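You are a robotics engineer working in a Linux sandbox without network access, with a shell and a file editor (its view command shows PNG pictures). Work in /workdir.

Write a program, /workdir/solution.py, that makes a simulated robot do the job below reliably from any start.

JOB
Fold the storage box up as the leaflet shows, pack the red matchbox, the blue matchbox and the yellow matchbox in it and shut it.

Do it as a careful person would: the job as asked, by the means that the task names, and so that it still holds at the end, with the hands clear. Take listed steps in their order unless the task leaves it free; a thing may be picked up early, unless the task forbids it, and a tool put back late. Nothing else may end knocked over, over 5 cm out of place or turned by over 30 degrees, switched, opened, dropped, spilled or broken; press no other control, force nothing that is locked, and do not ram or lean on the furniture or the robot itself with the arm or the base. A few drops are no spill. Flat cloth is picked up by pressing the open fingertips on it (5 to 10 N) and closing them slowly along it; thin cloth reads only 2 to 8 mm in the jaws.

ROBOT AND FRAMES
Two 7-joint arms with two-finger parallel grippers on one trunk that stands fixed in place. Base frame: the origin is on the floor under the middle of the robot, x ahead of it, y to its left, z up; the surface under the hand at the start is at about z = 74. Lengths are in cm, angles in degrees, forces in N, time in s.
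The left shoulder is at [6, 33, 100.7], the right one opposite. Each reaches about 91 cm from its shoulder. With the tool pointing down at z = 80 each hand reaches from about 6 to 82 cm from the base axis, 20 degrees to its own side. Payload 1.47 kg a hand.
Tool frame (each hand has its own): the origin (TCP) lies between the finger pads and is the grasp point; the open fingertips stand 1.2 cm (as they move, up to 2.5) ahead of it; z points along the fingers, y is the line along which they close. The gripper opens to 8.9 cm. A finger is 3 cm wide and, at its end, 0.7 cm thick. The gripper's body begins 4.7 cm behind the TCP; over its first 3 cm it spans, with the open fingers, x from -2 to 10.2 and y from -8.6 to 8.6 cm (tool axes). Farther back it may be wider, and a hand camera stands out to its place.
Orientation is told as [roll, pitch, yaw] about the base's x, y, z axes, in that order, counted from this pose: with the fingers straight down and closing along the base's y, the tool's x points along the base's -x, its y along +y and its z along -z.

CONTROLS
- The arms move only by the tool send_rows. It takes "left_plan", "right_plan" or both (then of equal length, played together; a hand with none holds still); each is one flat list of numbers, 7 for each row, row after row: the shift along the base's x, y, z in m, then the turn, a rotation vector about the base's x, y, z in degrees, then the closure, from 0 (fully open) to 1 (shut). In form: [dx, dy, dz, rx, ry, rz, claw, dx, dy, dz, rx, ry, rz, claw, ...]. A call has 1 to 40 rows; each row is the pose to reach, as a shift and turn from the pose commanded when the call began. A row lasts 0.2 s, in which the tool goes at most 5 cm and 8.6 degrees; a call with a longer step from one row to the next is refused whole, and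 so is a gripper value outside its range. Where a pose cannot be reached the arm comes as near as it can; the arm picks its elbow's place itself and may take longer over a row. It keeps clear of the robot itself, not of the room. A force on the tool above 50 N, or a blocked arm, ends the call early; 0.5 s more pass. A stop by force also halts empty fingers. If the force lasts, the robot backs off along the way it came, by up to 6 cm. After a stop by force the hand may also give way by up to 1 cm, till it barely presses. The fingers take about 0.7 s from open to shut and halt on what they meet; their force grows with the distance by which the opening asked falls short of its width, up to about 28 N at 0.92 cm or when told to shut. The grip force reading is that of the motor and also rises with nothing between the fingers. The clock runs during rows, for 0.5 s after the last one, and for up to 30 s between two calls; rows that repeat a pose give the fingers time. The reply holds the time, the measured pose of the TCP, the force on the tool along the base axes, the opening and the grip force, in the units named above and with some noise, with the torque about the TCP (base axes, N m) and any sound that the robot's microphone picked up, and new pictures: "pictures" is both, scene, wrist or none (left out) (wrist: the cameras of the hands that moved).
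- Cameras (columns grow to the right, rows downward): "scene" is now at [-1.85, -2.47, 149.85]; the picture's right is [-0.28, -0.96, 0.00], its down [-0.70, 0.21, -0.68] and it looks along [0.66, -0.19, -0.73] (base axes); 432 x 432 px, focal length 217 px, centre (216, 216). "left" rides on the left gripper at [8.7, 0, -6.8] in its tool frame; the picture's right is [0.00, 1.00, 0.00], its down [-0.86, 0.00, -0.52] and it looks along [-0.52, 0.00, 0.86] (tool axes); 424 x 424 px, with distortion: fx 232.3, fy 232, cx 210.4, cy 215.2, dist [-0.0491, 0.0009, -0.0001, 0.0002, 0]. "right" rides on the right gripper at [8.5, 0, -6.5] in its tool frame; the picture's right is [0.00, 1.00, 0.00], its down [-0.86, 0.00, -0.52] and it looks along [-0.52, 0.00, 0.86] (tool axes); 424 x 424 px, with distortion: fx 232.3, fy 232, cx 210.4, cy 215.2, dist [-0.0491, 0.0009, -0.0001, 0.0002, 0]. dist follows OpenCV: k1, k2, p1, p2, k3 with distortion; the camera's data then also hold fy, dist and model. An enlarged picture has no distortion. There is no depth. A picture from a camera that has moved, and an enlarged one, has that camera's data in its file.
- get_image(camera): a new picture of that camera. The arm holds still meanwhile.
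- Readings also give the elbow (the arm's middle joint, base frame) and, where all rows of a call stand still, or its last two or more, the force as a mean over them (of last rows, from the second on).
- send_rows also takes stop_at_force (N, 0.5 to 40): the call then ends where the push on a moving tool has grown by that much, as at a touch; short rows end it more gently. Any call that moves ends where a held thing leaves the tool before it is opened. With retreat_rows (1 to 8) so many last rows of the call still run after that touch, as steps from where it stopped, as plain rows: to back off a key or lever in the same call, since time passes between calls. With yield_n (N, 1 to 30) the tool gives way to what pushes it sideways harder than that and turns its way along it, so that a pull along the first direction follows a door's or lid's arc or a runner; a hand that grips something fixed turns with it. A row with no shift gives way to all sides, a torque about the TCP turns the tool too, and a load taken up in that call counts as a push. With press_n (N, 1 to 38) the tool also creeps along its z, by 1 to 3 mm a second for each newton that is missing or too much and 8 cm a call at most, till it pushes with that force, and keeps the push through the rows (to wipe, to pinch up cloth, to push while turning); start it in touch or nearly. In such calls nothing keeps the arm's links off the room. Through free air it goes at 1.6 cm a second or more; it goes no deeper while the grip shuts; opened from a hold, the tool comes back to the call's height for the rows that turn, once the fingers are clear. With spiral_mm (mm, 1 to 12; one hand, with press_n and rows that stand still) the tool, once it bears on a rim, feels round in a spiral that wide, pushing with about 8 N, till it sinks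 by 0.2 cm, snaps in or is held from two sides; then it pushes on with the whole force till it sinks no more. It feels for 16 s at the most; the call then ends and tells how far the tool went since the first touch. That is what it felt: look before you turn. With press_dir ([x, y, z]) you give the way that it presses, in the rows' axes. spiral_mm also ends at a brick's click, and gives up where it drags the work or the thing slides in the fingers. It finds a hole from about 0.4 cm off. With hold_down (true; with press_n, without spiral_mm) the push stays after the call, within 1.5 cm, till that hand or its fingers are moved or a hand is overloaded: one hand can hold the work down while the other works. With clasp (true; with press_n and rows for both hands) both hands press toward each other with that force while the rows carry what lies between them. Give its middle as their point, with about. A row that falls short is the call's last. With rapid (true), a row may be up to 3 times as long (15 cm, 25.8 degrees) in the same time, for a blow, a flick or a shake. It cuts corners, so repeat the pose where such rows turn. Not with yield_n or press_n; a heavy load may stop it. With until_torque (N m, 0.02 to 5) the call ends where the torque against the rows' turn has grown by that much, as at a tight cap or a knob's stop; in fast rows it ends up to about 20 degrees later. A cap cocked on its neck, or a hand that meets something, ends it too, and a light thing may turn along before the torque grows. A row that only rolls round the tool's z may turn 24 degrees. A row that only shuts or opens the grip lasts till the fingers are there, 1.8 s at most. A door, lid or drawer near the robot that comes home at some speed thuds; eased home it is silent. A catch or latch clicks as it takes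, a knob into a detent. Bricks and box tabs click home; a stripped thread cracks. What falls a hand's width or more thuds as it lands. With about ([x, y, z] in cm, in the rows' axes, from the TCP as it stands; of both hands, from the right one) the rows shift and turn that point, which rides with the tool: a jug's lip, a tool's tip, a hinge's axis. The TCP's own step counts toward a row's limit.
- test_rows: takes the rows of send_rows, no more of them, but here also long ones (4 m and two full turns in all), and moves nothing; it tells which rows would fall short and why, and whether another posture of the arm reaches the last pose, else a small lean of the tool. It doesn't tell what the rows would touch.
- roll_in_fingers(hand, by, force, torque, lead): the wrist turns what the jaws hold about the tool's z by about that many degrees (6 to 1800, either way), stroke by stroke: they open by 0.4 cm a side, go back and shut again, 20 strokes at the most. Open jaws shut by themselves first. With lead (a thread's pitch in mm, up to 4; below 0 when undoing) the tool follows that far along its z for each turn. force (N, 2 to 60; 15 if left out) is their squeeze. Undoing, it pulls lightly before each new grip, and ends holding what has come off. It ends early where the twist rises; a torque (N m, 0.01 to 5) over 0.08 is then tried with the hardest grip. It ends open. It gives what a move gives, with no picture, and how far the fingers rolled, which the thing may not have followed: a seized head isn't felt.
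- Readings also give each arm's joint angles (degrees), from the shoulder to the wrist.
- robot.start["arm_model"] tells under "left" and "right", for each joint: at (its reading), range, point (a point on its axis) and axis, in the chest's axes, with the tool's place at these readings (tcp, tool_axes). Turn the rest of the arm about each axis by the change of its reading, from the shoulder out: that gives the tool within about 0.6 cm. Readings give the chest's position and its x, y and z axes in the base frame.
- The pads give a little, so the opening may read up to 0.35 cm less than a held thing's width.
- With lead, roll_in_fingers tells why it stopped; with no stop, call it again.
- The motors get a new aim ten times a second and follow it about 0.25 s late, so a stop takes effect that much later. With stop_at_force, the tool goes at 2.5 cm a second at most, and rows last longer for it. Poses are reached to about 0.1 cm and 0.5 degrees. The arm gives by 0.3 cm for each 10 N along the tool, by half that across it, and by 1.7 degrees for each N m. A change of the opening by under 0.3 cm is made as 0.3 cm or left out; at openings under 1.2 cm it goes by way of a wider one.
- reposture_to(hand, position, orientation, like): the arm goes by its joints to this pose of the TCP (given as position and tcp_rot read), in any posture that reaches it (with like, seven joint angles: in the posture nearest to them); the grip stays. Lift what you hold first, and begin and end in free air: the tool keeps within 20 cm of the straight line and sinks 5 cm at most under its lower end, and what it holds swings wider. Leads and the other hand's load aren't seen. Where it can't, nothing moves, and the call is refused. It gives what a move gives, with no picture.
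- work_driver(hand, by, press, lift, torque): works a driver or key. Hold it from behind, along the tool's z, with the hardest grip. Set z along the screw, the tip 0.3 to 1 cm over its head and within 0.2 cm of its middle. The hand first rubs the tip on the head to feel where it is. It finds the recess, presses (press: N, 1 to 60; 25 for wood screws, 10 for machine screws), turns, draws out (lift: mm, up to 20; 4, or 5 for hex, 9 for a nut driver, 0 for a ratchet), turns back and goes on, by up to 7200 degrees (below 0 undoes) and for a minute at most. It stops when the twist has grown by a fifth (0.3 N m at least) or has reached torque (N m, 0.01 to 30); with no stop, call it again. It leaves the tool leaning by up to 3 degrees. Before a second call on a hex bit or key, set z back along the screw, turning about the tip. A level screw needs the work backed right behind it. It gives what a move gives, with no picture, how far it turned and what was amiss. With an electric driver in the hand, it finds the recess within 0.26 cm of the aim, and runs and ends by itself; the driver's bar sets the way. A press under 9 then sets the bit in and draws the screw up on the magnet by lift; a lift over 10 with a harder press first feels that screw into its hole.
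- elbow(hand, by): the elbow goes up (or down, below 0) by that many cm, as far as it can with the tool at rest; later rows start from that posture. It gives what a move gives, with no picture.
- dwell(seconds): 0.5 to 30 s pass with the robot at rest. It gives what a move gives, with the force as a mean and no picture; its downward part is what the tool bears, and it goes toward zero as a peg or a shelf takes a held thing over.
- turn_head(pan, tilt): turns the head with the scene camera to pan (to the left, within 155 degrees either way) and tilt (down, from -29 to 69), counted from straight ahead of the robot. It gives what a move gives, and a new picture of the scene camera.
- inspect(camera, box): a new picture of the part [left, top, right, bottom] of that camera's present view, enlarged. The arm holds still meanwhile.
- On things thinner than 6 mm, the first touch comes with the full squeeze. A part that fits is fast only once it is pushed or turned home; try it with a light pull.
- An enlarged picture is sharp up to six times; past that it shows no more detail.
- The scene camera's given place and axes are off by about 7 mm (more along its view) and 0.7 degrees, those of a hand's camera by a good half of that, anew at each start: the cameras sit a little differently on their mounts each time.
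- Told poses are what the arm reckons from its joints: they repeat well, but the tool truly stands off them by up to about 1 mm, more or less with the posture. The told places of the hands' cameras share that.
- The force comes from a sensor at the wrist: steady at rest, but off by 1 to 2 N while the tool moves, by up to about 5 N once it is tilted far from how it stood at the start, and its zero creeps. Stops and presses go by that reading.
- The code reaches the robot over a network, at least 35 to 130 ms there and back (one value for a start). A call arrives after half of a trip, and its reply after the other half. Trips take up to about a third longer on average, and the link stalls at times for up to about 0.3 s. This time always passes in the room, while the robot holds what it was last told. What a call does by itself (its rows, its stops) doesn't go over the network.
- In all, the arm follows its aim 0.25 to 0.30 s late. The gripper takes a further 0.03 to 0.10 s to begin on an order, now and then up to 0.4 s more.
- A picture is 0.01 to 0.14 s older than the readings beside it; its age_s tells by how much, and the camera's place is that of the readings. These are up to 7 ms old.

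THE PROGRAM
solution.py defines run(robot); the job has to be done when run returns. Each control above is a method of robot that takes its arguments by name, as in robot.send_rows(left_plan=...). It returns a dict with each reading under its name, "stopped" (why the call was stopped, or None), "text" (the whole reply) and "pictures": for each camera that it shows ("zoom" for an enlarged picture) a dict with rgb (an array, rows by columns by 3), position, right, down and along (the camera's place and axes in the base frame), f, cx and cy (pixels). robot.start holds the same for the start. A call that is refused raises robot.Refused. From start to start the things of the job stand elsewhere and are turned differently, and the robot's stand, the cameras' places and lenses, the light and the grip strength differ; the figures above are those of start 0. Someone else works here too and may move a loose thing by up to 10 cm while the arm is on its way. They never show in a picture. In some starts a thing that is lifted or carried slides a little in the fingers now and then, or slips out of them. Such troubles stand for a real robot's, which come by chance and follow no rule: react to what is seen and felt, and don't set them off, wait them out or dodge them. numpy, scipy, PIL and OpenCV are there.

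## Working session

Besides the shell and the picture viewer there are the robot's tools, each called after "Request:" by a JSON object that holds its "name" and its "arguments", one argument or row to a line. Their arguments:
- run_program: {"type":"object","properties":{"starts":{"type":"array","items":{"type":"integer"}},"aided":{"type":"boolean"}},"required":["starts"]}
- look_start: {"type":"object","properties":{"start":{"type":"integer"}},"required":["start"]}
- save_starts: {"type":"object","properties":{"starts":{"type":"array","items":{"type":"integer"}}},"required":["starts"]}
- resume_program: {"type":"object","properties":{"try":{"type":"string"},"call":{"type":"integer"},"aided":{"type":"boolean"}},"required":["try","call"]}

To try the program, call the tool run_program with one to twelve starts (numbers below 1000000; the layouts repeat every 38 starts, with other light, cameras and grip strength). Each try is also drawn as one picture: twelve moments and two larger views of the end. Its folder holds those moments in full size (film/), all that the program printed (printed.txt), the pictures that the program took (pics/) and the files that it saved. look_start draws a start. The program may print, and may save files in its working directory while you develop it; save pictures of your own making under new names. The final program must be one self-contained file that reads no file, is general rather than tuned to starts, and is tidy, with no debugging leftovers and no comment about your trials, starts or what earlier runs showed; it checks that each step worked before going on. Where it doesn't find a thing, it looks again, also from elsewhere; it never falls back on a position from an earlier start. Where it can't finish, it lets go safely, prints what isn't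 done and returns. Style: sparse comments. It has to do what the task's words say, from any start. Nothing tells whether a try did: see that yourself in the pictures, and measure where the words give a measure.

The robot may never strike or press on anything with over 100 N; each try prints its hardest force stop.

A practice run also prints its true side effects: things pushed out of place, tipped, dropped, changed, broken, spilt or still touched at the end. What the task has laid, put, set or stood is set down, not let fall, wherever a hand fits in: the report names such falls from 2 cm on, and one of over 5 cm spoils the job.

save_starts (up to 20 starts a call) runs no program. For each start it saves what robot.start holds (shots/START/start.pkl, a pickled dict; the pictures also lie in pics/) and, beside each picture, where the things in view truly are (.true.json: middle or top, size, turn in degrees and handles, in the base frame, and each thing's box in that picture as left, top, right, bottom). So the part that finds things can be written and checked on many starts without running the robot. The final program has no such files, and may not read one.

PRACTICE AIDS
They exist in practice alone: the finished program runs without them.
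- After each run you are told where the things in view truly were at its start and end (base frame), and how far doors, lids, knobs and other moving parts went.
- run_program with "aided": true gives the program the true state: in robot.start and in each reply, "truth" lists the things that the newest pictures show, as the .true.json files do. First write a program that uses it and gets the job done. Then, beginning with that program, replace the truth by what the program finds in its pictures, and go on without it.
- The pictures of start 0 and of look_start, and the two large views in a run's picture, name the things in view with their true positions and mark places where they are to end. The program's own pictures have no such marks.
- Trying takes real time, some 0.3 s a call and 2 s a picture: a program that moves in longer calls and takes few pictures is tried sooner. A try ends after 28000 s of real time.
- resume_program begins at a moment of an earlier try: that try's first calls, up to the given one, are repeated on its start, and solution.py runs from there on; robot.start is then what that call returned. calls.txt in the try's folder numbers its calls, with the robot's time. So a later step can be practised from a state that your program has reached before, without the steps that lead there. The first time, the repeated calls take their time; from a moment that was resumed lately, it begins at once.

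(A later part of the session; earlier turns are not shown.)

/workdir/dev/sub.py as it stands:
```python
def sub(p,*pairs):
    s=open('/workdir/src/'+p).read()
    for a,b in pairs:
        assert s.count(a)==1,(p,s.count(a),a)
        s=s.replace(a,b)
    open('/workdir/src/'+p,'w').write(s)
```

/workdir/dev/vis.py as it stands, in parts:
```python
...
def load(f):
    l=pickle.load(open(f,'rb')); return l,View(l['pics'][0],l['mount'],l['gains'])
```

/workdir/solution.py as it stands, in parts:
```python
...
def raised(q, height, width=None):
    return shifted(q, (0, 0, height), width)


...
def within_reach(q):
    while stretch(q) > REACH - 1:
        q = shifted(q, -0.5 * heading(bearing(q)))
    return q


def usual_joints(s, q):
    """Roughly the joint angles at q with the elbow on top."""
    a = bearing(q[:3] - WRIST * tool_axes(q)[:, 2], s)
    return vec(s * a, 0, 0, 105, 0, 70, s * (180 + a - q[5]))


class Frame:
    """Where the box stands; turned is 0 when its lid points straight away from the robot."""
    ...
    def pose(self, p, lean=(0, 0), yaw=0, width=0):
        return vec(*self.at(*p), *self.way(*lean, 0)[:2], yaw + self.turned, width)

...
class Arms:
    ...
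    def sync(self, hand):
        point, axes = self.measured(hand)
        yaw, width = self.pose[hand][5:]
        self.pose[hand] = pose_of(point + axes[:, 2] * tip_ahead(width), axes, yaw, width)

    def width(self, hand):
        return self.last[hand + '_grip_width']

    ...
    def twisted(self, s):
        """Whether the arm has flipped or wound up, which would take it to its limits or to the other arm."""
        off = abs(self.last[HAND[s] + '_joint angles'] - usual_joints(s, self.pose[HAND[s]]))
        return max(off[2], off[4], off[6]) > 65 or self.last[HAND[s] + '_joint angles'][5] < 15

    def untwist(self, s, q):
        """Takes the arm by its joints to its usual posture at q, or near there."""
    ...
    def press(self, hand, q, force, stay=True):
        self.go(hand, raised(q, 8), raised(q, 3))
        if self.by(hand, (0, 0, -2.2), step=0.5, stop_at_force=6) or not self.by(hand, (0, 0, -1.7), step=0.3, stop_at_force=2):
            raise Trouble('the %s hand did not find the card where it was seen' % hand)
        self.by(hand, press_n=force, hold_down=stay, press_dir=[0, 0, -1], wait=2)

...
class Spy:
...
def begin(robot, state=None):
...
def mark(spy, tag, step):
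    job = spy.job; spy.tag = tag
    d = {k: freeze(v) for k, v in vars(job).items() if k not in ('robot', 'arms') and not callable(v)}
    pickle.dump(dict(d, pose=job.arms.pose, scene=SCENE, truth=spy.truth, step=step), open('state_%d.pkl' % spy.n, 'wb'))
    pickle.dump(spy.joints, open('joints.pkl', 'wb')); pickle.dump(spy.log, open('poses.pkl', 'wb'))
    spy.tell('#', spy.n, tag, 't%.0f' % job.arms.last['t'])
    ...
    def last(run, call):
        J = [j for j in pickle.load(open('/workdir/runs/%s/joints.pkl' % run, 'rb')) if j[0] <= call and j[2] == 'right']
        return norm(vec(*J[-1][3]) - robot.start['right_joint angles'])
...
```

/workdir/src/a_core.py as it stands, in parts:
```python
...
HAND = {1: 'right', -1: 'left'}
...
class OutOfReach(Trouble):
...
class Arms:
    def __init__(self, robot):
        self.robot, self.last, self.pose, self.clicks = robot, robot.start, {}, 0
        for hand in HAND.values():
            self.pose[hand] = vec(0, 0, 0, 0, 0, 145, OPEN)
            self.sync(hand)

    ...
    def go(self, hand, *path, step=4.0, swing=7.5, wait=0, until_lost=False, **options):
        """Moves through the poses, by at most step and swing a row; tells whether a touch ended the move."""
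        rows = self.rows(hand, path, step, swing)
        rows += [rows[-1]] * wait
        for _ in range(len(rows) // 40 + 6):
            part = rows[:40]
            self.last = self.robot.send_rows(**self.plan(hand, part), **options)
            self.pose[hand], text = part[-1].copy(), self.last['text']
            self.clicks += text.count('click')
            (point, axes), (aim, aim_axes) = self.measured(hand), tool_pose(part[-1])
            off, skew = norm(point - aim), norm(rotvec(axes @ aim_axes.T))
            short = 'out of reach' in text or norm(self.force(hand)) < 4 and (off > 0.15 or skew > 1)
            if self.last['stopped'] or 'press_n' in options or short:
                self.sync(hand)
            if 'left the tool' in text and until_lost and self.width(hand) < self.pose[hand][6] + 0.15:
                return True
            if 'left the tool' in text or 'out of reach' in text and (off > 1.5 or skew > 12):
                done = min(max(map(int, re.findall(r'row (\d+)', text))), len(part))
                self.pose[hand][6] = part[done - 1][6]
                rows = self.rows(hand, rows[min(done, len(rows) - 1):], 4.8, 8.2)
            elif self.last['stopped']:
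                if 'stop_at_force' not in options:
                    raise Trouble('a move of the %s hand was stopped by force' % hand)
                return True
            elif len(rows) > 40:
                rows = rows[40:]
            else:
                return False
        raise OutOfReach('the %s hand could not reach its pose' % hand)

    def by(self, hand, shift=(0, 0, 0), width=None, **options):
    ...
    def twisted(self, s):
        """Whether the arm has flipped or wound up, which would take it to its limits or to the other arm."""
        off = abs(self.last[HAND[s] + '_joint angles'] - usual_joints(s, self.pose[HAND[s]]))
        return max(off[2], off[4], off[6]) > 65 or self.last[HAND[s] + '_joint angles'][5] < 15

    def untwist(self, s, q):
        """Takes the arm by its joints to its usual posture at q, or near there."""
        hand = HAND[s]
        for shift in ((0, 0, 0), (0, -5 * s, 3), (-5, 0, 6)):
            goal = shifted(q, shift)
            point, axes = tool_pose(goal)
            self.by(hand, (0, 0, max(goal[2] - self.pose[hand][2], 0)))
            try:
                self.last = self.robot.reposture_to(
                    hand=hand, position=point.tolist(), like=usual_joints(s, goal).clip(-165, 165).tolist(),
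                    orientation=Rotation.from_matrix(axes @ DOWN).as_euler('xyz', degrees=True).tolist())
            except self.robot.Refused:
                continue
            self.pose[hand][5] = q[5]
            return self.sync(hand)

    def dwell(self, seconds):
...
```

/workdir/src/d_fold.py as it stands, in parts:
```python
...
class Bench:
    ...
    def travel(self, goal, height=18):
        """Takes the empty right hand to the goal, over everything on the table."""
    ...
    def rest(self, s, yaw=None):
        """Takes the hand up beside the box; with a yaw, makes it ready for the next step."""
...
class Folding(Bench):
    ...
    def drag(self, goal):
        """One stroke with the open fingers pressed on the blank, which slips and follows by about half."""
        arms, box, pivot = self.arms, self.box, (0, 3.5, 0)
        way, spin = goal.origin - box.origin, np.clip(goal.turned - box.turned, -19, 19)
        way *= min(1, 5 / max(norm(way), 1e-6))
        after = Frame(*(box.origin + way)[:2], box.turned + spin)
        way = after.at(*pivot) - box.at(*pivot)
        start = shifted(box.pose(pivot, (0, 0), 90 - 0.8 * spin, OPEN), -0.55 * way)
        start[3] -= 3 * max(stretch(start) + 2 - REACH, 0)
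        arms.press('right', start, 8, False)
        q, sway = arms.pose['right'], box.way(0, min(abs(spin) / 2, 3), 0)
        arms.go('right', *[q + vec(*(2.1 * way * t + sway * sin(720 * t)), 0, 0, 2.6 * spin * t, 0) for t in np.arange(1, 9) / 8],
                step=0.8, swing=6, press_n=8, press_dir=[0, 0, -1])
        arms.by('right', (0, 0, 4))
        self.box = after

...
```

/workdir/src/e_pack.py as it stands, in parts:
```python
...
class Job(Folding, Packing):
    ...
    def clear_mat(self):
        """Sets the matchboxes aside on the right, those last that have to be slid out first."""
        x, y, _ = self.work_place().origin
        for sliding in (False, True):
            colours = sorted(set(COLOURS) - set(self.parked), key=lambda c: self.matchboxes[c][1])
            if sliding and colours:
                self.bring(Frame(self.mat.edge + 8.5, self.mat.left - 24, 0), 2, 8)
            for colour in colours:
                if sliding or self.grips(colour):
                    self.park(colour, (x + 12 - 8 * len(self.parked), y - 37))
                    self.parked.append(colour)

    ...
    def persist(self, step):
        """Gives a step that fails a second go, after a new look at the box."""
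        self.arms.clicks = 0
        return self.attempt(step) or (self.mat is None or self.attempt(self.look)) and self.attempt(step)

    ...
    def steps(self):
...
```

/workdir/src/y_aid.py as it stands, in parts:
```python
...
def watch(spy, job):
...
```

```bash
cd /workdir && grep -h '^!!\|reposture' runs/082_start3[26]/trace.txt | cut -c1-260; sed -n '/^# .* front/,$p' runs/082_start36/trace.txt | cut -c1-140; python -c "
import pickle
for j in pickle.load(open('runs/082_start36/joints.pkl','rb')):
    if j[2]=='right' and j[0]>40: print(j[0],[int(a) for a in j[3]],[int(a) for a in j[4]],j[5].round(0))
" | tr -d ' ' | tr '\n' ' '; cat dev/kin.py
```

```text
2 survey t2 reposture left [48.7, -38.4, -14.9, 129.7, -9.3, 87.7, -142.8] 
!! 5 survey r right hand out of reach, approached as far as the arm can: row 3 (row 3: joint 7 at its end (1 is at the shoulder); short by 0.5 cm and 5.0 degrees)
!! 6 survey r right hand out of reach, approached as far as the arm can: row 1 (row 1: joint 7 at its end (1 is at the shoulder); short by 0.6 cm and 6.0 degrees)
!! 7 survey r right hand out of reach, approached as far as the arm can: row 1 (row 1: joint 7 at its end (1 is at the shoulder); short by 0.6 cm and 6.0 degrees)
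!! 8 survey r right hand out of reach, approached as far as the arm can: row 1 (row 1: joint 7 at its end (1 is at the shoulder); short by 0.6 cm and 6.0 degrees)
!! 9 survey r right hand out of reach, approached as far as the arm can: row 1 (row 1: joint 7 at its end (1 is at the shoulder); short by 0.6 cm and 6.0 degrees)
!! 10 survey r right hand out of reach, approached as far as the arm can: row 1 (row 1: joint 7 at its end (1 is at the shoulder); short by 0.6 cm and 6.0 degrees)
12 survey t16 reposture right [23.3, 5.7, 0.2, 96.2, -0.3, 78.1, 13.5] 
136 front t227 reposture left [18.2, -23.4, 8.5, 129.2, 23.2, 66.4, 103.4] 
149 front t265 reposture left [17.6, -23.5, 9.1, 129.2, 23.3, 66.3, -26.7] 
2 survey t3 reposture left [48.9, -38.4, -15.0, 129.7, -9.3, 87.6, -142.5] 
93 front t164 reposture right [-45.8, -42.7, -0.4, 138.0, 14.0, 98.7, 45.4] 
97 front t175 reposture left [47.5, -35.9, 2.5, 139.9, 16.2, 61.7, 128.6] 
110 front t213 reposture left [49.3, -36.0, 1.0, 140.0, 15.3, 61.4, -0.3] 
# 72 front t120
73 front t125 r tip[-5.2 -0.2 25.4] F[-0.3  0.1  0.2] w8.68  
@ 74 front box [ 29.1 -27.9] -4 err [-0.2  0. ] 0 
75 front t128 r tip[2.8 3.3 3. ] F[0.  0.  0.2] w8.68  
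76 front t130 r tip[2.8 3.3 0.8] F[-0.3 -0.  -0.1] w8.68  
77 front t131 r tip[2.8 3.3 0.2] F[0.3 0.3 1.4] w8.71  stopped in row 4 (right hand): touch
78 front t132 r tip[2.7 3.3 0.2] F[ 1.4 -1.   7.6] w8.78  
79 front t139 r tip[-8.3  3.8  0.2] F[ 2.9 -1.6  7. ] w8.78 x=29.4 y=-20.5 yaw=-1 
80 front t140 r tip[-8.2  3.8  3.9] F[-0.3 -0.  -0.1] w8.68  
81 front t142 r tip[-6.  -0.8 25.5] F[-0.2  0.1 -0.1] w8.68  
@ 82 front box [ 29.3 -20.5] -1 err [-0.1 -0. ] -0 
83 front t145 r tip[-0.  3.  3.] F[0.1 0.2 0.5] w8.68  
84 front t147 r tip[-0.   3.1  0.7] F[-0.4  0.2  0.3] w8.68  
85 front t148 r tip[-0.1  3.   0.2] F[ 0.4 -0.2  1.1] w8.71  stopped in row 4 (right hand): touch
86 front t149 r tip[-0.1  3.1  0.2] F[ 0.8 -1.9  7.6] w8.78  
87 front t152 r tip[-0.2  4.6  0.2] F[-0.  -4.   8.7] w8.89 x=30.1 
88 front t152 r tip[-0.2  4.6  3.9] F[0.3 0.  0. ] w8.68  
89 front t155 r tip[-6.3 -1.4 25.4] F[0.  0.3 0. ] w8.68  
@ 90 front box [ 29.9 -20.6] -1 err [-0.2 -0.1] 0 
91 front t158 r tip[21.9 -5.2 17. ] F[-0.3  0.4  0.4] w0.00  
92 front t159 r tip[21.9 -5.1 29.1] F[-0.   0.1  0.2] w0.00  
93 front t164 reposture right [-45.8, -42.7, -0.4, 138.0, 14.0, 98.7, 45.4] 
94 front t166 r tip[22. -5. 17.] F[0.1 0.1 0.1] w0.00  
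95 front t168 l tip[-22.1  -5.   16.9] F[-0.6 -0.6 -1.3] w0.00  
96 front t169 l tip[-22.   -5.   28.9] F[-0.4 -0.1 -0.3] w0.00  
97 front t175 reposture left [47.5, -35.9, 2.5, 139.9, 16.2, 61.7, 128.6] 
98 front t176 l tip[-22.   -5.   17.1] F[-0.9 -0.3 -0.3] w0.00  
99 front t178 r tip[5.4 1.5 3.6] F[0.1 0.2 0.5] w0.00  
100 front t180 r tip[5.5 1.6 1.4] F[ 0.2 -0.2  0.3] w0.00  
101 front t182 r tip[5.5 1.6 0.8] F[ 0.1 -0.2  1.1] w0.00  stopped in row 4 (right hand): touch
102 front t183 r tip[5.5 1.6 0.7] F[-1.5 -5.2 17.5] w0.00  
103 front t186 l tip[-5.3 -8.5 14.4] F[ 0.8 -0.5 -0.8] w8.89  
104 front t188 l tip[-5.2 -6.8 -0.5] F[ 0.6 -0.6 -0.7] w8.89  
105 front t192 l tip[-5.1  2.9  2.4] F[ 0.5 -2.1  3.8] w8.89 RBE=1 RFE=-3 FW=140 LFE=-3 x=30.7 yaw=-4 
107 front t206 l tip[-5.2 -1.7  8.4] F[ 0.  -0.7 -0.7] w8.89 RLW=1 RFE=-1 FW=84 LFE=-1 
108 front t208 l tip[-22.1  -5.1  17. ] F[-0.4  0.2  0.2] w0.00  
109 front t209 l tip[-22.   -5.   29.1] F[-0.6  0.1  0. ] w0.00  
110 front t213 reposture left [49.3, -36.0, 1.0, 140.0, 15.3, 61.4, -0.3] 
111 front t215 l tip[-22.   -5.   16.9] F[-0.8 -0.2 -0.3] w0.00  
112 front t216 r tip[5.5 2.5 8.2] F[ 0.6 -0.2  0. ] w0.00  
113 front t217 l tip[-22.  -5.  17.] F[-0.9 -0.4  0.3] w0.00  
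114 front t219 r tip[22.  -5.  16.9] F[0.4 0.6 0.2] w0.00  
115 front t221 r tip[-6.5 -1.6 25.5] F[0.2 0.3 0. ] w8.89  
@ 116 front box [ 30.5 -20.3] -4 err [-0.2  0.1] 0 FW=88/84
117 front t225 r tip[22.  -5.  16.9] F[0.1 0.1 0.3] w0.00  
# 117 end t225
41[-28,-7,31,160,8,25,109][8,-31,130][38.-33.77.] 42[-30,-1,31,160,2,20,113][10,-32,130][38.-33.75.] 43[-31,0,31,160,0,18,115][11,-33,129][38.-33.74.] 44[-31,0,31,160,0,18,115][11,-33,129][38.-33.74.] 45[-17,-7,34,169,13,18,82][7,-30,130][32.-27.74.] 46[-12,-19,31,168,20,29,78][1,-29,129][32.-27.78.] 47[-22,-58,29,148,25,82,140][-13,-22,120][30.-24.99.] 49[-18,27,62,89,-26,72,172][22,-33,125][56.-3.100.] 51[-36,29,59,128,-19,13,152][22,-39,124][56.-6.84.] 52[-19,35,45,121,-22,9,156][26,-36,122][58.-2.79.] 53[-13,38,39,121,-20,5,154][27,-34,121][58.-2.76.] 54[-13,38,39,121,-20,5,154][27,-34,121][58.-2.76.] 55[-31,33,47,134,-19,2,146][24,-39,123][55.-9.76.] 56[-35,31,52,134,-18,4,146][23,-40,123][55.-9.78.] 57[-61,26,77,139,-12,13,141][17,-42,126][53.-12.84.] 58[-19,27,59,87,-24,78,171][22,-34,125][56.-8.100.] 61[-27,41,60,109,-44,55,125][27,-38,120][54.-10.79.] 63[-25,44,56,109,-47,52,126][28,-38,119][55.-10.77.] 64[-23,46,54,109,-48,50,127][28,-38,118][55.-10.74.] 65[-23,45,54,109,-48,50,126][28,-38,118][55.-10.74.] 66[-25,43,57,109,-46,53,126][27,-38,119][55.-10.77.] 67[-38,40,59,116,-46,50,118][25,-42,121][55.-18.77.] 68[-126,49,77,127,-60,57,-12][-3,-54,118][33.-70.77.] 69[-124,51,72,127,-64,55,-10][-3,-55,117][33.-70.74.] 70[-123,51,72,127,-65,55,-10][-3,-55,117][33.-70.74.] 71[-128,48,80,127,-58,59,-13][-4,-53,119][32.-70.79.] 73[-148,49,175,150,-5,75,175][-9,-43,123][29.-23.99.] 75[-138,21,134,169,-32,29,124][2,-40,129][32.-31.77.] 76[-134,13,130,169,-29,21,122][6,-38,130][32.-31.75.] 77[-132,11,129,169,-28,19,121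][7,-37,130][32.-31.74.] 78[-132,11,128,169,-28,19,121][7,-37,130][32.-31.74.] 79[-105,1,129,162,-4,18,116][10,-31,130][33.-20.74.] 80[-114,14,135,162,-20,29,127][8,-37,129][33.-20.78.] 81[-137,43,175,147,-5,73,175][-5,-44,125][29.-17.99.] 83[-122,13,143,164,-17,26,130][7,-36,130][32.-21.77.] 84[-118,6,140,165,-12,19,126][9,-33,130][32.-21.75.] 85[-116,4,139,165,-9,18,124][9,-33,130][32.-21.74.] 86[-116,4,139,165,-8,18,124][9,-32,130][32.-20.74.] 87[-113,1,136,162,-2,18,115][10,-31,130][34.-20.74.] 88[-116,13,137,161,-18,28,127][7,-37,130][34.-20.78.] 89[-132,39,175,144,-5,72,175][-3,-44,126][29.-14.99.] 91[-158,75,126,155,-31,88,132][-18,-47,111][24.-42.91.] 92[-152,69,140,137,-18,101,135][-15,-47,114][24.-42.103.] 94[-45,-41,0,156,14,79,41][-4,-22,126][25.-42.91.] 99[-26,-14,26,162,40,47,58][4,-29,130][31.-26.78.] 100[-25,-8,27,162,41,41,56][7,-30,130][31.-26.75.] 101[-25,-7,27,162,42,39,55][8,-31,130][31.-26.75.] 102[-25,-6,27,162,41,39,55][8,-31,130][31.-26.75.] 112[-26,-21,24,158,36,57,62][1,-28,129][32.-26.82.] 114[-44,-41,0,156,14,78,41][-5,-22,126][25.-42.91.] 115[-37,-75,46,140,46,99,121][-13,-13,111][28.-14.99.] 117[-54,-44,7,158,19,81,75][-3,-19,125][24.-42.91.] import sys; sys.path.insert(0,'dev'); sys.path.insert(0,'.')
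import pickle,numpy as np
from scipy.spatial.transform import Rotation as R
np.set_printoptions(precision=1,suppress=True,linewidth=200)
M=pickle.load(open('/workdir/shots/15/start.pkl','rb'))['arm_model']
def fk(h,j):
    m=M[h]; A=np.eye(3); t=np.zeros(3); P=[];Z=[]
    for k in range(7):
        p=np.array(m['point'][k]); a=np.array(m['axis'][k]); a/=np.linalg.norm(a)
        P.append(A@p+t); Z.append(A@a)
        B=R.from_rotvec(a*np.radians(j[k]-m['at'][k])).as_matrix(); t=t+A@(p-B@p); A=A@B
    return A@m['tcp']+t+(0,0,100.7),A@np.array(m['tool_axes']).T,np.array(P)+(0,0,100.7),np.array(Z)
def ik(h,j,p,A,bias=0,n=30):
    j=np.array(j,float)
    for _ in range(n):
        q,B,P,Z=fk(h,j); e=np.r_[(p-q)/30,R.from_matrix(A@B.T).as_rotvec()]
        J=np.r_[np.cross(Z,q-P).T/30,Z.T]; Ji=J.T@np.linalg.inv(J@J.T+1e-4*np.eye(6))
        g=np.zeros(7); g[2]=-np.radians(j[2])*bias
        d=Ji@e+(np.eye(7)-Ji@J)@g; j+=np.degrees(d)*min(1,.3/max(abs(d).max(),1e-9))
        if abs(d).max()<1e-3: break
    return j,np.linalg.norm(e)
if __name__=='__main__':
    print(M['right'])
    for n in range(20):
        d=pickle.load(open(f'shots/{n}/start.pkl','rb'))
        print(n,np.array(d['left_position']),np.array(d['left_joint angles']),np.array(d['right_position']),np.array(d['right_joint angles']))
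```

```bash
cd /workdir && cat > dev/ed.py <<'EOF'
from sub import sub
sub('d_fold.py',("""        arms.press('right', start, 8, False)
""","""        self.travel(raised(start, 8), 0)
        if arms.twisted(1):
            arms.untwist(1, within_reach(raised(start, 28)))
        arms.press('right', start, 8, False)
"""))
sub('e_pack.py',("Frame(self.mat.edge + 8.5, self.mat.left - 24, 0)","Frame(max(self.mat.edge + 8.5, 34), self.mat.left - 24, 0)"))
EOF
cd dev && python ed.py && cd .. && cat > src/t5.py <<'EOF'
def run(robot):
    spy, job = begin(robot, ('082_start36', 72)); spy.n = 102; spy.tag = 'front'; watch(spy, job)
    for h, yaw in (('left', 0), ('right', 40)):
        job.arms.pose[h][5:] = yaw, job.arms.width(h); job.arms.sync(h)
    job.box = Frame(29.5, -27.9, -4)
    print(job.arms.pose, job.arms.last['right_joint angles'])
    job.rest(1)
    print(job.persist(job.steps()[2][1]))
    mark(spy, 'end', 3)
EOF
./mk.sh src/y_aid.py src/t5.py; python -c "
import solution,pickle
print(pickle.load(open('shots/15/start.pkl','rb'))['arm_model']['right']['range'])"
```

```text
[[-175.0, 175.0], [-116.0, 118.0], [-175.0, 175.0], [-3.0, 181.0], [-175.0, 175.0], [-95.0, 178.0], [-175.0, 175.0]]
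```

Request:
{"name": "resume_program", "arguments": {
  "try": "081_start36",
  "call": 102,
  "aided": true
}}

```text
start 36: the program ran to its end; ended at 286 s after 54 calls; force stops 0; side effects: none; picture: runs/083_start36/film.png
truly, at the start (base frame, cm): storage box middle [33.0, -30.5, 74.1], turned -104.0 degrees; red matchbox middle [50.5, -14.0, 74.8], turned 74.0 degrees; storage box inside top [33.4, -30.6, 74.2], turned -104.0 degrees; blue matchbox middle [48.4, -52.2, 74.8], turned 154.0 degrees; yellow matchbox middle [57.7, -3.2, 74.8], turned -70.0 degrees; short paste brush middle [44.4, 1.5, 83.6], turned -90.0 degrees; red little drawer middle [49.5, 10.0, 79.2], turned -86.0 degrees; storage box right back ear middle [38.1, -42.7, 74.1], turned to 0.0 degrees (shut 90.0, open 0.0); glue pot middle [43.5, 1.5, 77.3], turned -90.0 degrees; storage box right inner wall middle [28.9, -47.1, 74.1], turned to 0.0 degrees (shut 90.0, open 0.0); storage box right wall top middle [29.6, -44.3, 74.1], turned to 0.0 degrees (shut 90.0, open 0.0); storage box right outer wall middle [30.3, -41.5, 74.1], turned to -0.0 degrees (shut 90.0, open 0.0); storage box right lid wing middle [46.4, -43.8, 74.1], turned to 0.0 degrees (shut 90.0, open 0.0); yellow little drawer middle [36.0, 10.5, 79.2], turned 0.0 degrees; storage box right front ear middle [22.8, -39.0, 74.1], turned to -0.0 degrees (shut 90.0, open 0.0); storage box back wall middle [40.9, -32.4, 74.1], turned to -0.0 degrees (shut 90.0, open 0.0)
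truly, at the end (base frame, cm): storage box middle [30.4, -20.2, 74.1], turned -93.0 degrees; red matchbox middle [40.9, -69.7, 74.8], turned 0.0 degrees; storage box inside top [30.8, -20.2, 74.2], turned -93.0 degrees; blue matchbox middle [48.5, -69.2, 74.8], turned 180.0 degrees; yellow matchbox middle [32.0, -69.8, 74.8], turned 0.0 degrees; yellow little drawer middle [36.0, 10.5, 79.2], turned 0.0 degrees; storage box left front ear middle [25.4, -9.2, 76.6], turned to -0.6 degrees (shut 90.0, open 0.0); storage box right front ear middle [24.1, -30.5, 76.6], turned to -0.6 degrees (shut 90.0, open 0.0); storage box right inner wall middle [29.4, -37.2, 74.1], turned to 0.0 degrees (shut 90.0, open 0.0); storage box left inner wall middle [31.4, -3.1, 74.1], turned to 0.0 degrees (shut 90.0, open 0.0); storage box right wall top middle [29.5, -34.4, 74.1], turned to 0.0 degrees (shut 90.0, open 0.0); short paste brush middle [44.4, 1.5, 83.6], turned -90.0 degrees; storage box left wall top middle [31.2, -6.0, 74.1], turned to 0.0 degrees (shut 90.0, open 0.0); storage box right outer wall middle [29.7, -31.4, 74.1], turned to 0.0 degrees (shut 90.0, open 0.0); storage box left outer wall middle [31.1, -8.9, 74.1], turned to 0.0 degrees (shut 90.0, open 0.0); glue pot middle [43.5, 1.5, 77.3], turned -90.0 degrees
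truly, parts that move: storage box right back ear turns from 90 (shut) to 0 (open) degrees: 0 at the start, 0 to 1.4 on the way, 1.3 at the end; storage box right inner wall turns from 90 (shut) to 0 (open) degrees: 0 at the start, 0 to 0 on the way, 0 at the end; storage box right wall top turns from 90 (shut) to 0 (open) degrees: 0 at the start, 0 to 0 on the way, 0 at the end; storage box right outer wall turns from 90 (shut) to 0 (open) degrees: -0 at the start, -0 to 0.1 on the way, 0 at the end; storage box right lid wing turns from 90 (shut) to 0 (open) degrees: 0 at the start, 0 to 1.4 on the way, 1.4 at the end; storage box right front ear turns from 90 (shut) to 0 (open) degrees: -0 at the start, -6.2 to 0.3 on the way, -0.6 at the end; storage box back wall turns from 90 (shut) to 0 (open) degrees: -0 at the start, -0 to -0 on the way, 0 at the end; storage box lid turns from 90 (shut) to 0 (open) degrees: -0 at the start, -0 to 0.1 on the way, -0 at the end
{'right': array([ 29.36, -22.44,  99.45,  -4.  ,   0.51,  34.63,   8.89]), 'left': array([25.77, -5.52, 91.  ,  1.03, 19.9 , -0.02,  0.  ])} [-78.5, -102.3, 36.3, 141.5, 53.5, 128.0, 98.3]
True
```

```bash
cd /workdir && cat runs/083_start36/trace.txt | cut -c1-230 | head -48;  python -c "
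import pickle
for j in pickle.load(open('runs/083_start36/joints.pkl','rb')):
    if j[2]=='right' : print(j[0],[int(a) for a in j[3]],j[5].round(0))
" | tr -d ' ' | tr '\n' ' '
```

```text
103 front t177 r tip[22. -5. 17.] F[0.1 0.2 0.3] w0.00 x=29.5 y=-27.9 yaw=-4 b[48.5, -69.2, 74.8]/180/0 r[40.9, -69.7, 74.8]/0/0 y[32.0, -69.8, 74.8]/0/0 
104 front t180 r tip[-5.3 -0.3 25.5] F[0.  0.  0.2] w8.89  
@ 105 front box [ 29.4 -27.8] -4 err [-0.1  0.1] 0 
106 front t182 r tip[-3.3  0.7 21.4] F[-0.1  0.2  0.2] w8.89   arm can: row 2 (row 2: the arm would meet the other arm; short by 0.9 cm and 2.0 degrees)
!! 106 front r right hand out of reach, approached as far as the arm can: row 2 (row 2: the arm would meet the other arm; short by 0.9 cm and 2.0 degrees)
107 front t182 r tip[-3.3  0.7 21.4] F[0.3 0.  0.4] w8.89   arm can: row 1 (row 1: the arm would meet the other arm; short by 1.9 cm and 5.0 degrees)
!! 107 front r right hand out of reach, approached as far as the arm can: row 1 (row 1: the arm would meet the other arm; short by 1.9 cm and 5.0 degrees)
108 front t183 r tip[-3.3  0.7 21.4] F[0.1 0.1 0.2] w8.89   arm can: row 1 (row 1: the arm would meet the other arm; short by 1.9 cm and 5.0 degrees)
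!! 108 front r right hand out of reach, approached as far as the arm can: row 1 (row 1: the arm would meet the other arm; short by 1.9 cm and 5.0 degrees)
109 front t184 r tip[-3.3  0.7 21.4] F[0.1 0.1 0.4] w8.89   arm can: row 1 (row 1: the arm would meet the other arm; short by 1.9 cm and 5.0 degrees)
!! 109 front r right hand out of reach, approached as far as the arm can: row 1 (row 1: the arm would meet the other arm; short by 1.9 cm and 5.0 degrees)
110 front t185 r tip[-3.3  0.7 21.4] F[0.1 0.2 0.4] w8.89   arm can: row 1 (row 1: the arm would meet the other arm; short by 1.9 cm and 5.0 degrees)
!! 110 front r right hand out of reach, approached as far as the arm can: row 1 (row 1: the arm would meet the other arm; short by 1.9 cm and 5.0 degrees)
111 front t186 r tip[-3.3  0.7 21.4] F[0.1 0.1 0.2] w8.89   arm can: row 1 (row 1: the arm would meet the other arm; short by 1.9 cm and 5.0 degrees)
!! 111 front r right hand out of reach, approached as far as the arm can: row 1 (row 1: the arm would meet the other arm; short by 1.9 cm and 5.0 degrees)
112 front t187 r tip[-3.2  0.7 30.1] F[ 0.  -0.2  0. ] w8.89  
113 front t190 reposture right [3.0, -42.1, 1.0, 138.4, 0.6, 83.8, 100.3] 
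114 front t192 r tip[2.8 3.4 8. ] F[-0.3  0.2  0.1] w8.89  
115 front t193 r tip[3.  3.4 3. ] F[-0.   0.2  0.2] w8.89  
116 front t195 r tip[2.9 3.4 0.7] F[0.1 0.1 0.3] w8.89  
117 front t196 r tip[2.9 3.4 0.2] F[0.2 0.  0.8] w8.89  stopped in row 4 (right hand): touch
118 front t197 r tip[2.9 3.5 0.2] F[ 0.7 -2.4  9. ] w8.93  
119 front t203 r tip[-8.1  3.6  0.2] F[ 3.6 -2.3  8.6] w8.96 x=29.1 y=-21.4 yaw=-1 
120 front t204 r tip[-8.1  3.6  3.9] F[0.1 0.2 0.1] w8.89  
121 front t206 r tip[-6.  -1.  25.5] F[0.  0.4 0. ] w8.89  
@ 122 front box [ 29.  -21.4] -2 err [-0.1  0. ] -1 
123 front t209 r tip[0.6 2.9 8.1] F[0.2 0.  0. ] w8.89  
124 front t210 r tip[0.6 2.9 3.1] F[0.1 0.  0.4] w8.89  
125 front t212 r tip[0.6 3.  0.9] F[-0.1  0.2  0.6] w8.89  
126 front t213 r tip[0.6 3.  0.2] F[ 0.  -0.1  0.6] w8.89  stopped in row 4 (right hand): touch
127 front t214 r tip[0.5 3.1 0.2] F[ 0.6 -0.2  7.9] w8.93  
128 front t218 r tip[-1.4  5.   0.2] F[ 2.1 -4.6 11.6] w8.96 x=29.8 y=-20.3 yaw=0 
129 front t218 r tip[-1.4  5.1  3.9] F[0.3 0.2 0. ] w8.89  
130 front t220 r tip[-6.5 -1.5 25.5] F[0.2 0.5 0. ] w8.89  
@ 131 front box [ 29.7 -20.3] -0 err [-0.1  0. ] -0 
132 front t223 r tip[22.  -5.  17.1] F[0.4 0.1 0.2] w0.00  
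133 front t225 r tip[22. -5. 17.] F[ 0.1 -0.1  0. ] w0.00  
134 front t226 l tip[-22.  -5.  17.] F[-0.4 -0.   0.3] w0.00  
135 front t228 l tip[-22.  -5.  29.] F[-0.7 -0.4  0.1] w0.00  
136 front t234 reposture left [48.6, -37.4, 2.2, 140.9, 16.0, 61.5, 129.5] 
137 front t235 l tip[-22.1  -5.1  17. ] F[-0.9 -0.1 -0.1] w0.00  
138 front t237 r tip[5.5 1.5 3.6] F[0.4 0.  0.3] w0.00  
139 front t239 r tip[5.5 1.5 1.5] F[0.2 0.2 0.6] w0.00  
140 front t240 r tip[5.5 1.6 0.8] F[0.1 0.2 1.2] w0.00  stopped in row 4 (right hand): touch
141 front t242 r tip[5.5 1.6 0.7] F[ 0.6 -6.3 19.6] w0.00  
142 front t245 l tip[-5.2 -8.6 14.4] F[ 0.6 -0.4 -0.8] w8.89  
143 front t247 l tip[-5.3 -6.8 -0.5] F[ 0.3 -0.5 -0.3] w8.89  
144 front t251 l tip[-5.1  2.9  2.4] F[-0.2 -2.4  4.5] w8.89 LFE=-3 FW=140 RBE=1 RFE=-3 x=30.4 y=-20.1 yaw=-3 
103[-114,-47,47,147,36,92,56][23.-49.91.] 104[-79,-101,36,141,53,128,98][30.-23.100.] 106[-78,-104,42,147,57,124,85][30.-25.95.] 107[-78,-104,42,147,57,124,85][30.-25.95.] 108[-78,-104,42,147,57,124,85][30.-25.95.] 109[-78,-104,42,147,57,124,85][30.-25.95.] 110[-78,-104,42,147,57,124,85][30.-25.95.] 111[-78,-104,42,147,57,124,85][30.-25.95.] 112[-80,-89,34,134,47,123,85][30.-25.104.] 114[1,-27,3,167,2,40,99][33.-31.82.] 115[1,-15,3,169,2,26,99][33.-31.77.] 116[0,-9,4,170,1,19,99][33.-31.75.] 117[0,-7,4,169,1,17,100][33.-31.74.] 118[0,-7,4,169,1,17,99][33.-31.74.] 119[9,-1,15,162,1,19,111][33.-20.74.] 120[11,-10,15,162,6,27,108][34.-20.78.] 121[8,-47,21,146,14,75,154][29.-17.100.] 123[11,-24,13,164,8,39,109][32.-22.82.] 124[10,-12,14,166,7,26,110][32.-22.77.] 125[8,-6,15,166,5,20,111][32.-22.75.] 126[8,-5,15,166,4,18,112][32.-22.74.] 127[8,-4,15,166,4,17,112][32.-22.74.] 128[8,0,16,161,0,19,112][34.-20.74.] 129[9,-9,16,161,5,28,109][34.-20.78.] 130[9,-44,24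,144,15,73,155][29.-14.100.] 132[-6,-49,-33,156,-7,77,105][25.-42.91.] 133[3,-54,-41,156,-14,79,72][25.-42.91.] 138[39,-18,-42,164,15,38,76][31.-26.78.] 139[44,-12,-46,164,23,34,69][31.-26.75.] 140[46,-10,-47,164,27,33,66][31.-26.75.] 141[47,-9,-47,163,27,34,65][31.-26.75.] 151[33,-26,-36,161,9,48,83][32.-26.82.] 153[3,-54,-41,156,-14,79,73][25.-42.91.] 154[8,-45,26,144,17,74,153][28.-14.100.] 156[-7,-52,-33,158,-7,78,104][24.-42.91.] 
```

```bash
cd /workdir && python -c "
import pickle,glob,sys
sys.path.insert(0,'.')
from solution import *
tot=0
for d in sorted(glob.glob('runs/076_*')+glob.glob('runs/08[23]_*')+glob.glob('runs/070_*')):
    try: J=pickle.load(open(d+'/joints.pkl','rb')); P=pickle.load(open(d+'/poses.pkl','rb'))
    except Exception: continue
    last={n:q for n,t,h,q in P}; hits=[]
    for n,tag,h,j,e,tip,ax in J:
        if n in last and abs(tip[2]-91)<.3 and abs(norm(last[n][3:5])-20)<.5:
            s=1 if h=='right' else -1; off=abs(j-usual_joints(s,last[n])); tot+=1
            if off[0]>55 and max(off[2],off[4],off[6])<=65: hits.append((n,tag,h[0],int(off[0]),int(j[1])))
    print(d[5:],hits, 'minJ2',min(int(j[3][1]) for j in J))
print(tot)
"; grep -c 'other arm' runs/076_*/trace.txt | tr '\n' ' '
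```

```text
070_start23 [] minJ2 -83
070_start25 [] minJ2 -77
070_start28 [(333, 'inL', 'r', 55, 9), (340, 'inR', 'r', 55, 9)] minJ2 -44
076_start39 [(210, 'beL', 'l', 56, 10), (220, 'beR', 'l', 56, 10), (336, 'outL', 'l', 57, 15), (341, 'inL', 'l', 58, 15)] minJ2 -81
076_start44 [(101, 'front', 'r', 60, -35), (121, 'front', 'r', 60, -37)] minJ2 -45
076_start48 [(238, 'feL', 'l', 60, -4), (245, 'feR', 'l', 60, -4), (307, 'outL', 'r', 55, 6), (315, 'inL', 'r', 55, 7)] minJ2 -46
076_start50 [(288, 'feL', 'l', 57, 13), (295, 'feR', 'l', 56, 14), (350, 'outL', 'l', 58, 15), (355, 'inL', 'l', 57, 16), (468, 'pack2', 'r', 55, 23), (469, 'pack3', 'r', 55, 23)] minJ2 -4
076_start51 [(336, 'outL', 'l', 61, 3), (341, 'inL', 'l', 61, 3), (539, 'wingL', 'r', 59, 14), (540, 'shut', 'r', 59, 14)] minJ2 -36
076_start52 [] minJ2 -69
076_start53 [] minJ2 -90
076_start56 [] minJ2 -42
076_start61 [(201, 'beL', 'l', 55, 3), (211, 'beR', 'l', 55, 3)] minJ2 -82
076_start63 [(192, 'beL', 'r', 60, 3), (193, 'beR', 'r', 60, 2)] minJ2 -75
076_start66 [] minJ2 -88
076_start67 [(303, 'outL', 'r', 61, 1), (311, 'inL', 'r', 61, 1), (312, 'inL', 'r', 57, 1), (340, 'inL', 'l', 57, -9), (341, 'inL', 'r', 59, 1), (348, 'inR', 'l', 58, -9)] minJ2 -99
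082_start32 [] minJ2 -81
082_start36 [] minJ2 -75
083_start36 [(103, 'front', 'r', 56, -47)] minJ2 -104
2026
runs/076_start39/trace.txt:0 runs/076_start44/trace.txt:0 runs/076_start48/trace.txt:0 runs/076_start50/trace.txt:0 runs/076_start51/trace.txt:0 runs/076_start52/trace.txt:0 runs/076_start53/trace.txt:0 runs/076_start56/trace.txt:0 runs/076_start61/trace.txt:0 runs/076_start63/trace.txt:0 runs/076_start66/trace.txt:0 runs/076_start67/trace.txt:2 
```

```bash
cd /workdir && grep -B3 -A6 'other arm' runs/076_start67/trace.txt | cut -c1-200 | head -16; cat > dev/ed.py <<'EOF'
from sub import sub
sub('a_core.py',
("""        self.robot, self.last, self.pose, self.clicks = robot, robot.start, {}, 0
""","""        self.robot, self.last, self.pose, self.clicks = robot, robot.start, {}, 0
        self.stuck = set()
"""),
("""        raise OutOfReach('the %s hand could not reach its pose' % hand)
""","""        self.stuck = set(HAND)
        raise OutOfReach('the %s hand could not reach its pose' % hand)
"""),
("""        \"\"\"Whether the arm has flipped or wound up, which would take it to its limits or to the other arm.\"\"\"
        off = abs(self.last[HAND[s] + '_joint angles'] - usual_joints(s, self.pose[HAND[s]]))
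        return max(off[2], off[4], off[6]) > 65 or self.last[HAND[s] + '_joint angles'][5] < 15
""","""        \"\"\"Whether the arm has got stuck, flipped or wound up, which takes it to its limits or to the other arm.\"\"\"
        joints = self.last[HAND[s] + '_joint angles']
        off = abs(joints - usual_joints(s, self.pose[HAND[s]]))
        return s in self.stuck or max(off[2], off[4], off[6]) > 65 or joints[5] < 15
"""),
("""            self.pose[hand][5] = q[5]
""","""            self.pose[hand][5] = q[5]
            self.stuck.discard(s)
"""))
EOF
cd dev && python ed.py && cd .. && cat src/[a-e]*_*.py > solution.py && cp solution.py dev/final_084.py && python -c "import solution" && diff dev/final_081.py solution.py
```

```text
97 front t172 r tip[5.5 1.5 1.5] F[ 0.1 -0.2  0. ] w0.00  
98 front t174 r tip[5.5 1.6 0.8] F[0.7 0.2 0.9] w0.00  stopped in row 4 (right hand): touch
99 front t175 r tip[5.5 1.6 0.7] F[-0.4 -5.3 17.5] w0.00  
100 front t177 l tip[-6.3 -8.3 14.9] F[0.5 0.1 0. ] w8.90   arm can: row 5 (row 5: the arm would meet the other arm; short by 1.4 cm and 2.0 degrees)
!! 100 front l left hand out of reach, approached as far as the arm can: row 5 (row 5: the arm would meet the other arm; short by 1.4 cm and 2.0 degrees)
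101 front t179 l tip[-5.2 -6.7 -0.5] F[0.4 0.1 0.2] w8.90  
102 front t183 l tip[-5.1  2.8  2.4] F[-0.5 -1.3  5.3] w8.93 RBE=1 LFE=-4 FW=140 RFE=-4 x=35.4 y=-16.5 yaw=-3 
104 front t197 l tip[-5.2 -1.6  8.4] F[0.1 0.1 0. ] w8.90 RLW=1 LFE=-0 FW=84 RFE=-0 
105 front t199 l tip[-22.1  -5.1  17. ] F[0.2 0.5 0. ] w0.00  
106 front t200 r tip[5.5 2.5 8.1] F[ 0.4 -0.1 -0.2] w0.00  
107 front t201 l tip[-22.  -5.  17.] F[0.1 0.4 0. ] w0.00  
23c23
< MATCHBOX, LABEL = np.array([5.4, 3.8, 1.7]), (3.7, 1.9)
---
> MAT, MATCHBOX, LABEL = np.array([37, 50]), np.array([5.4, 3.8, 1.7]), (3.7, 1.9)
149a150
>         self.stuck = set()
214a216
>         self.stuck = set(HAND)
221,223c223,226
<         """Whether the arm has flipped or wound up, which would take it to its limits or to the other arm."""
<         off = abs(self.last[HAND[s] + '_joint angles'] - usual_joints(s, self.pose[HAND[s]]))
<         return max(off[2], off[4], off[6]) > 65 or self.last[HAND[s] + '_joint angles'][5] < 15
---
>         """Whether the arm has got stuck, flipped or wound up, which takes it to its limits or to the other arm."""
>         joints = self.last[HAND[s] + '_joint angles']
>         off = abs(joints - usual_joints(s, self.pose[HAND[s]]))
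>         return s in self.stuck or max(off[2], off[4], off[6]) > 65 or joints[5] < 15
238a242
>             self.stuck.discard(s)
395c399
< def find_mat(views, near):
---
> def find_mat(views, box):
397,401c401,407
<     maps = [view.from_above(near, 55, 4, TABLE) for view in views]
<     (_, x, y), green = maps[0], np.uint8(sum(tinted(rgb, 'green') for rgb, _, _ in maps) > 0)
<     parts, count = ndimage.label(cv2.morphologyEx(green, cv2.MORPH_OPEN, np.ones((5, 5))))
<     keep = [k for k in range(1, count + 1) if (parts == k).sum() > 400 and np.hypot(x - near[0], y - near[1])[parts == k].min() < 24]
<     if not keep:
---
>     maps = [view.from_above(box.at(0, 6, 0), 60, 4, TABLE) for view in views]
>     (_, x, y), seen = maps[0], sum(rgb.any(2) for rgb, _, _ in maps) > 0
>     green = ndimage.binary_opening(sum(tinted(rgb, 'green') for rgb, _, _ in maps) > 0, np.ones((3, 3)))
>     local = box.local(np.stack([x, y, x], -1))
>     bare = seen & ~green & (flat_panel(local[..., 0], local[..., 1]) < 0)
>     score = ndimage.uniform_filter(green - 0.5 * bare, 4 * MAT[::-1] + 1, mode='constant')
>     if score.max() < 0.15:
403c409
<     (front, back), (right, left) = (np.percentile(v[np.isin(parts, keep)], (0.2, 99.8)) for v in (x, y))
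---
>     (front, right), (back, left) = vec(x.flat[score.argmax()], y.flat[score.argmax()]) + np.outer((-0.5, 0.5), MAT)
720c726
<         mat = self.mat = find_mat(views, self.box.at(0, 6, 0))
---
>         mat = self.mat = find_mat(views, self.box)
1026a1033,1035
>         self.travel(raised(start, 8), 0)
>         if arms.twisted(1):
>             arms.untwist(1, within_reach(raised(start, 28)))
1247c1256
<                 self.bring(Frame(self.mat.edge + 8.5, self.mat.left - 24, 0), 2, 8)
---
>                 self.bring(Frame(max(self.mat.edge + 8.5, 34), self.mat.left - 24, 0), 2, 8)
```

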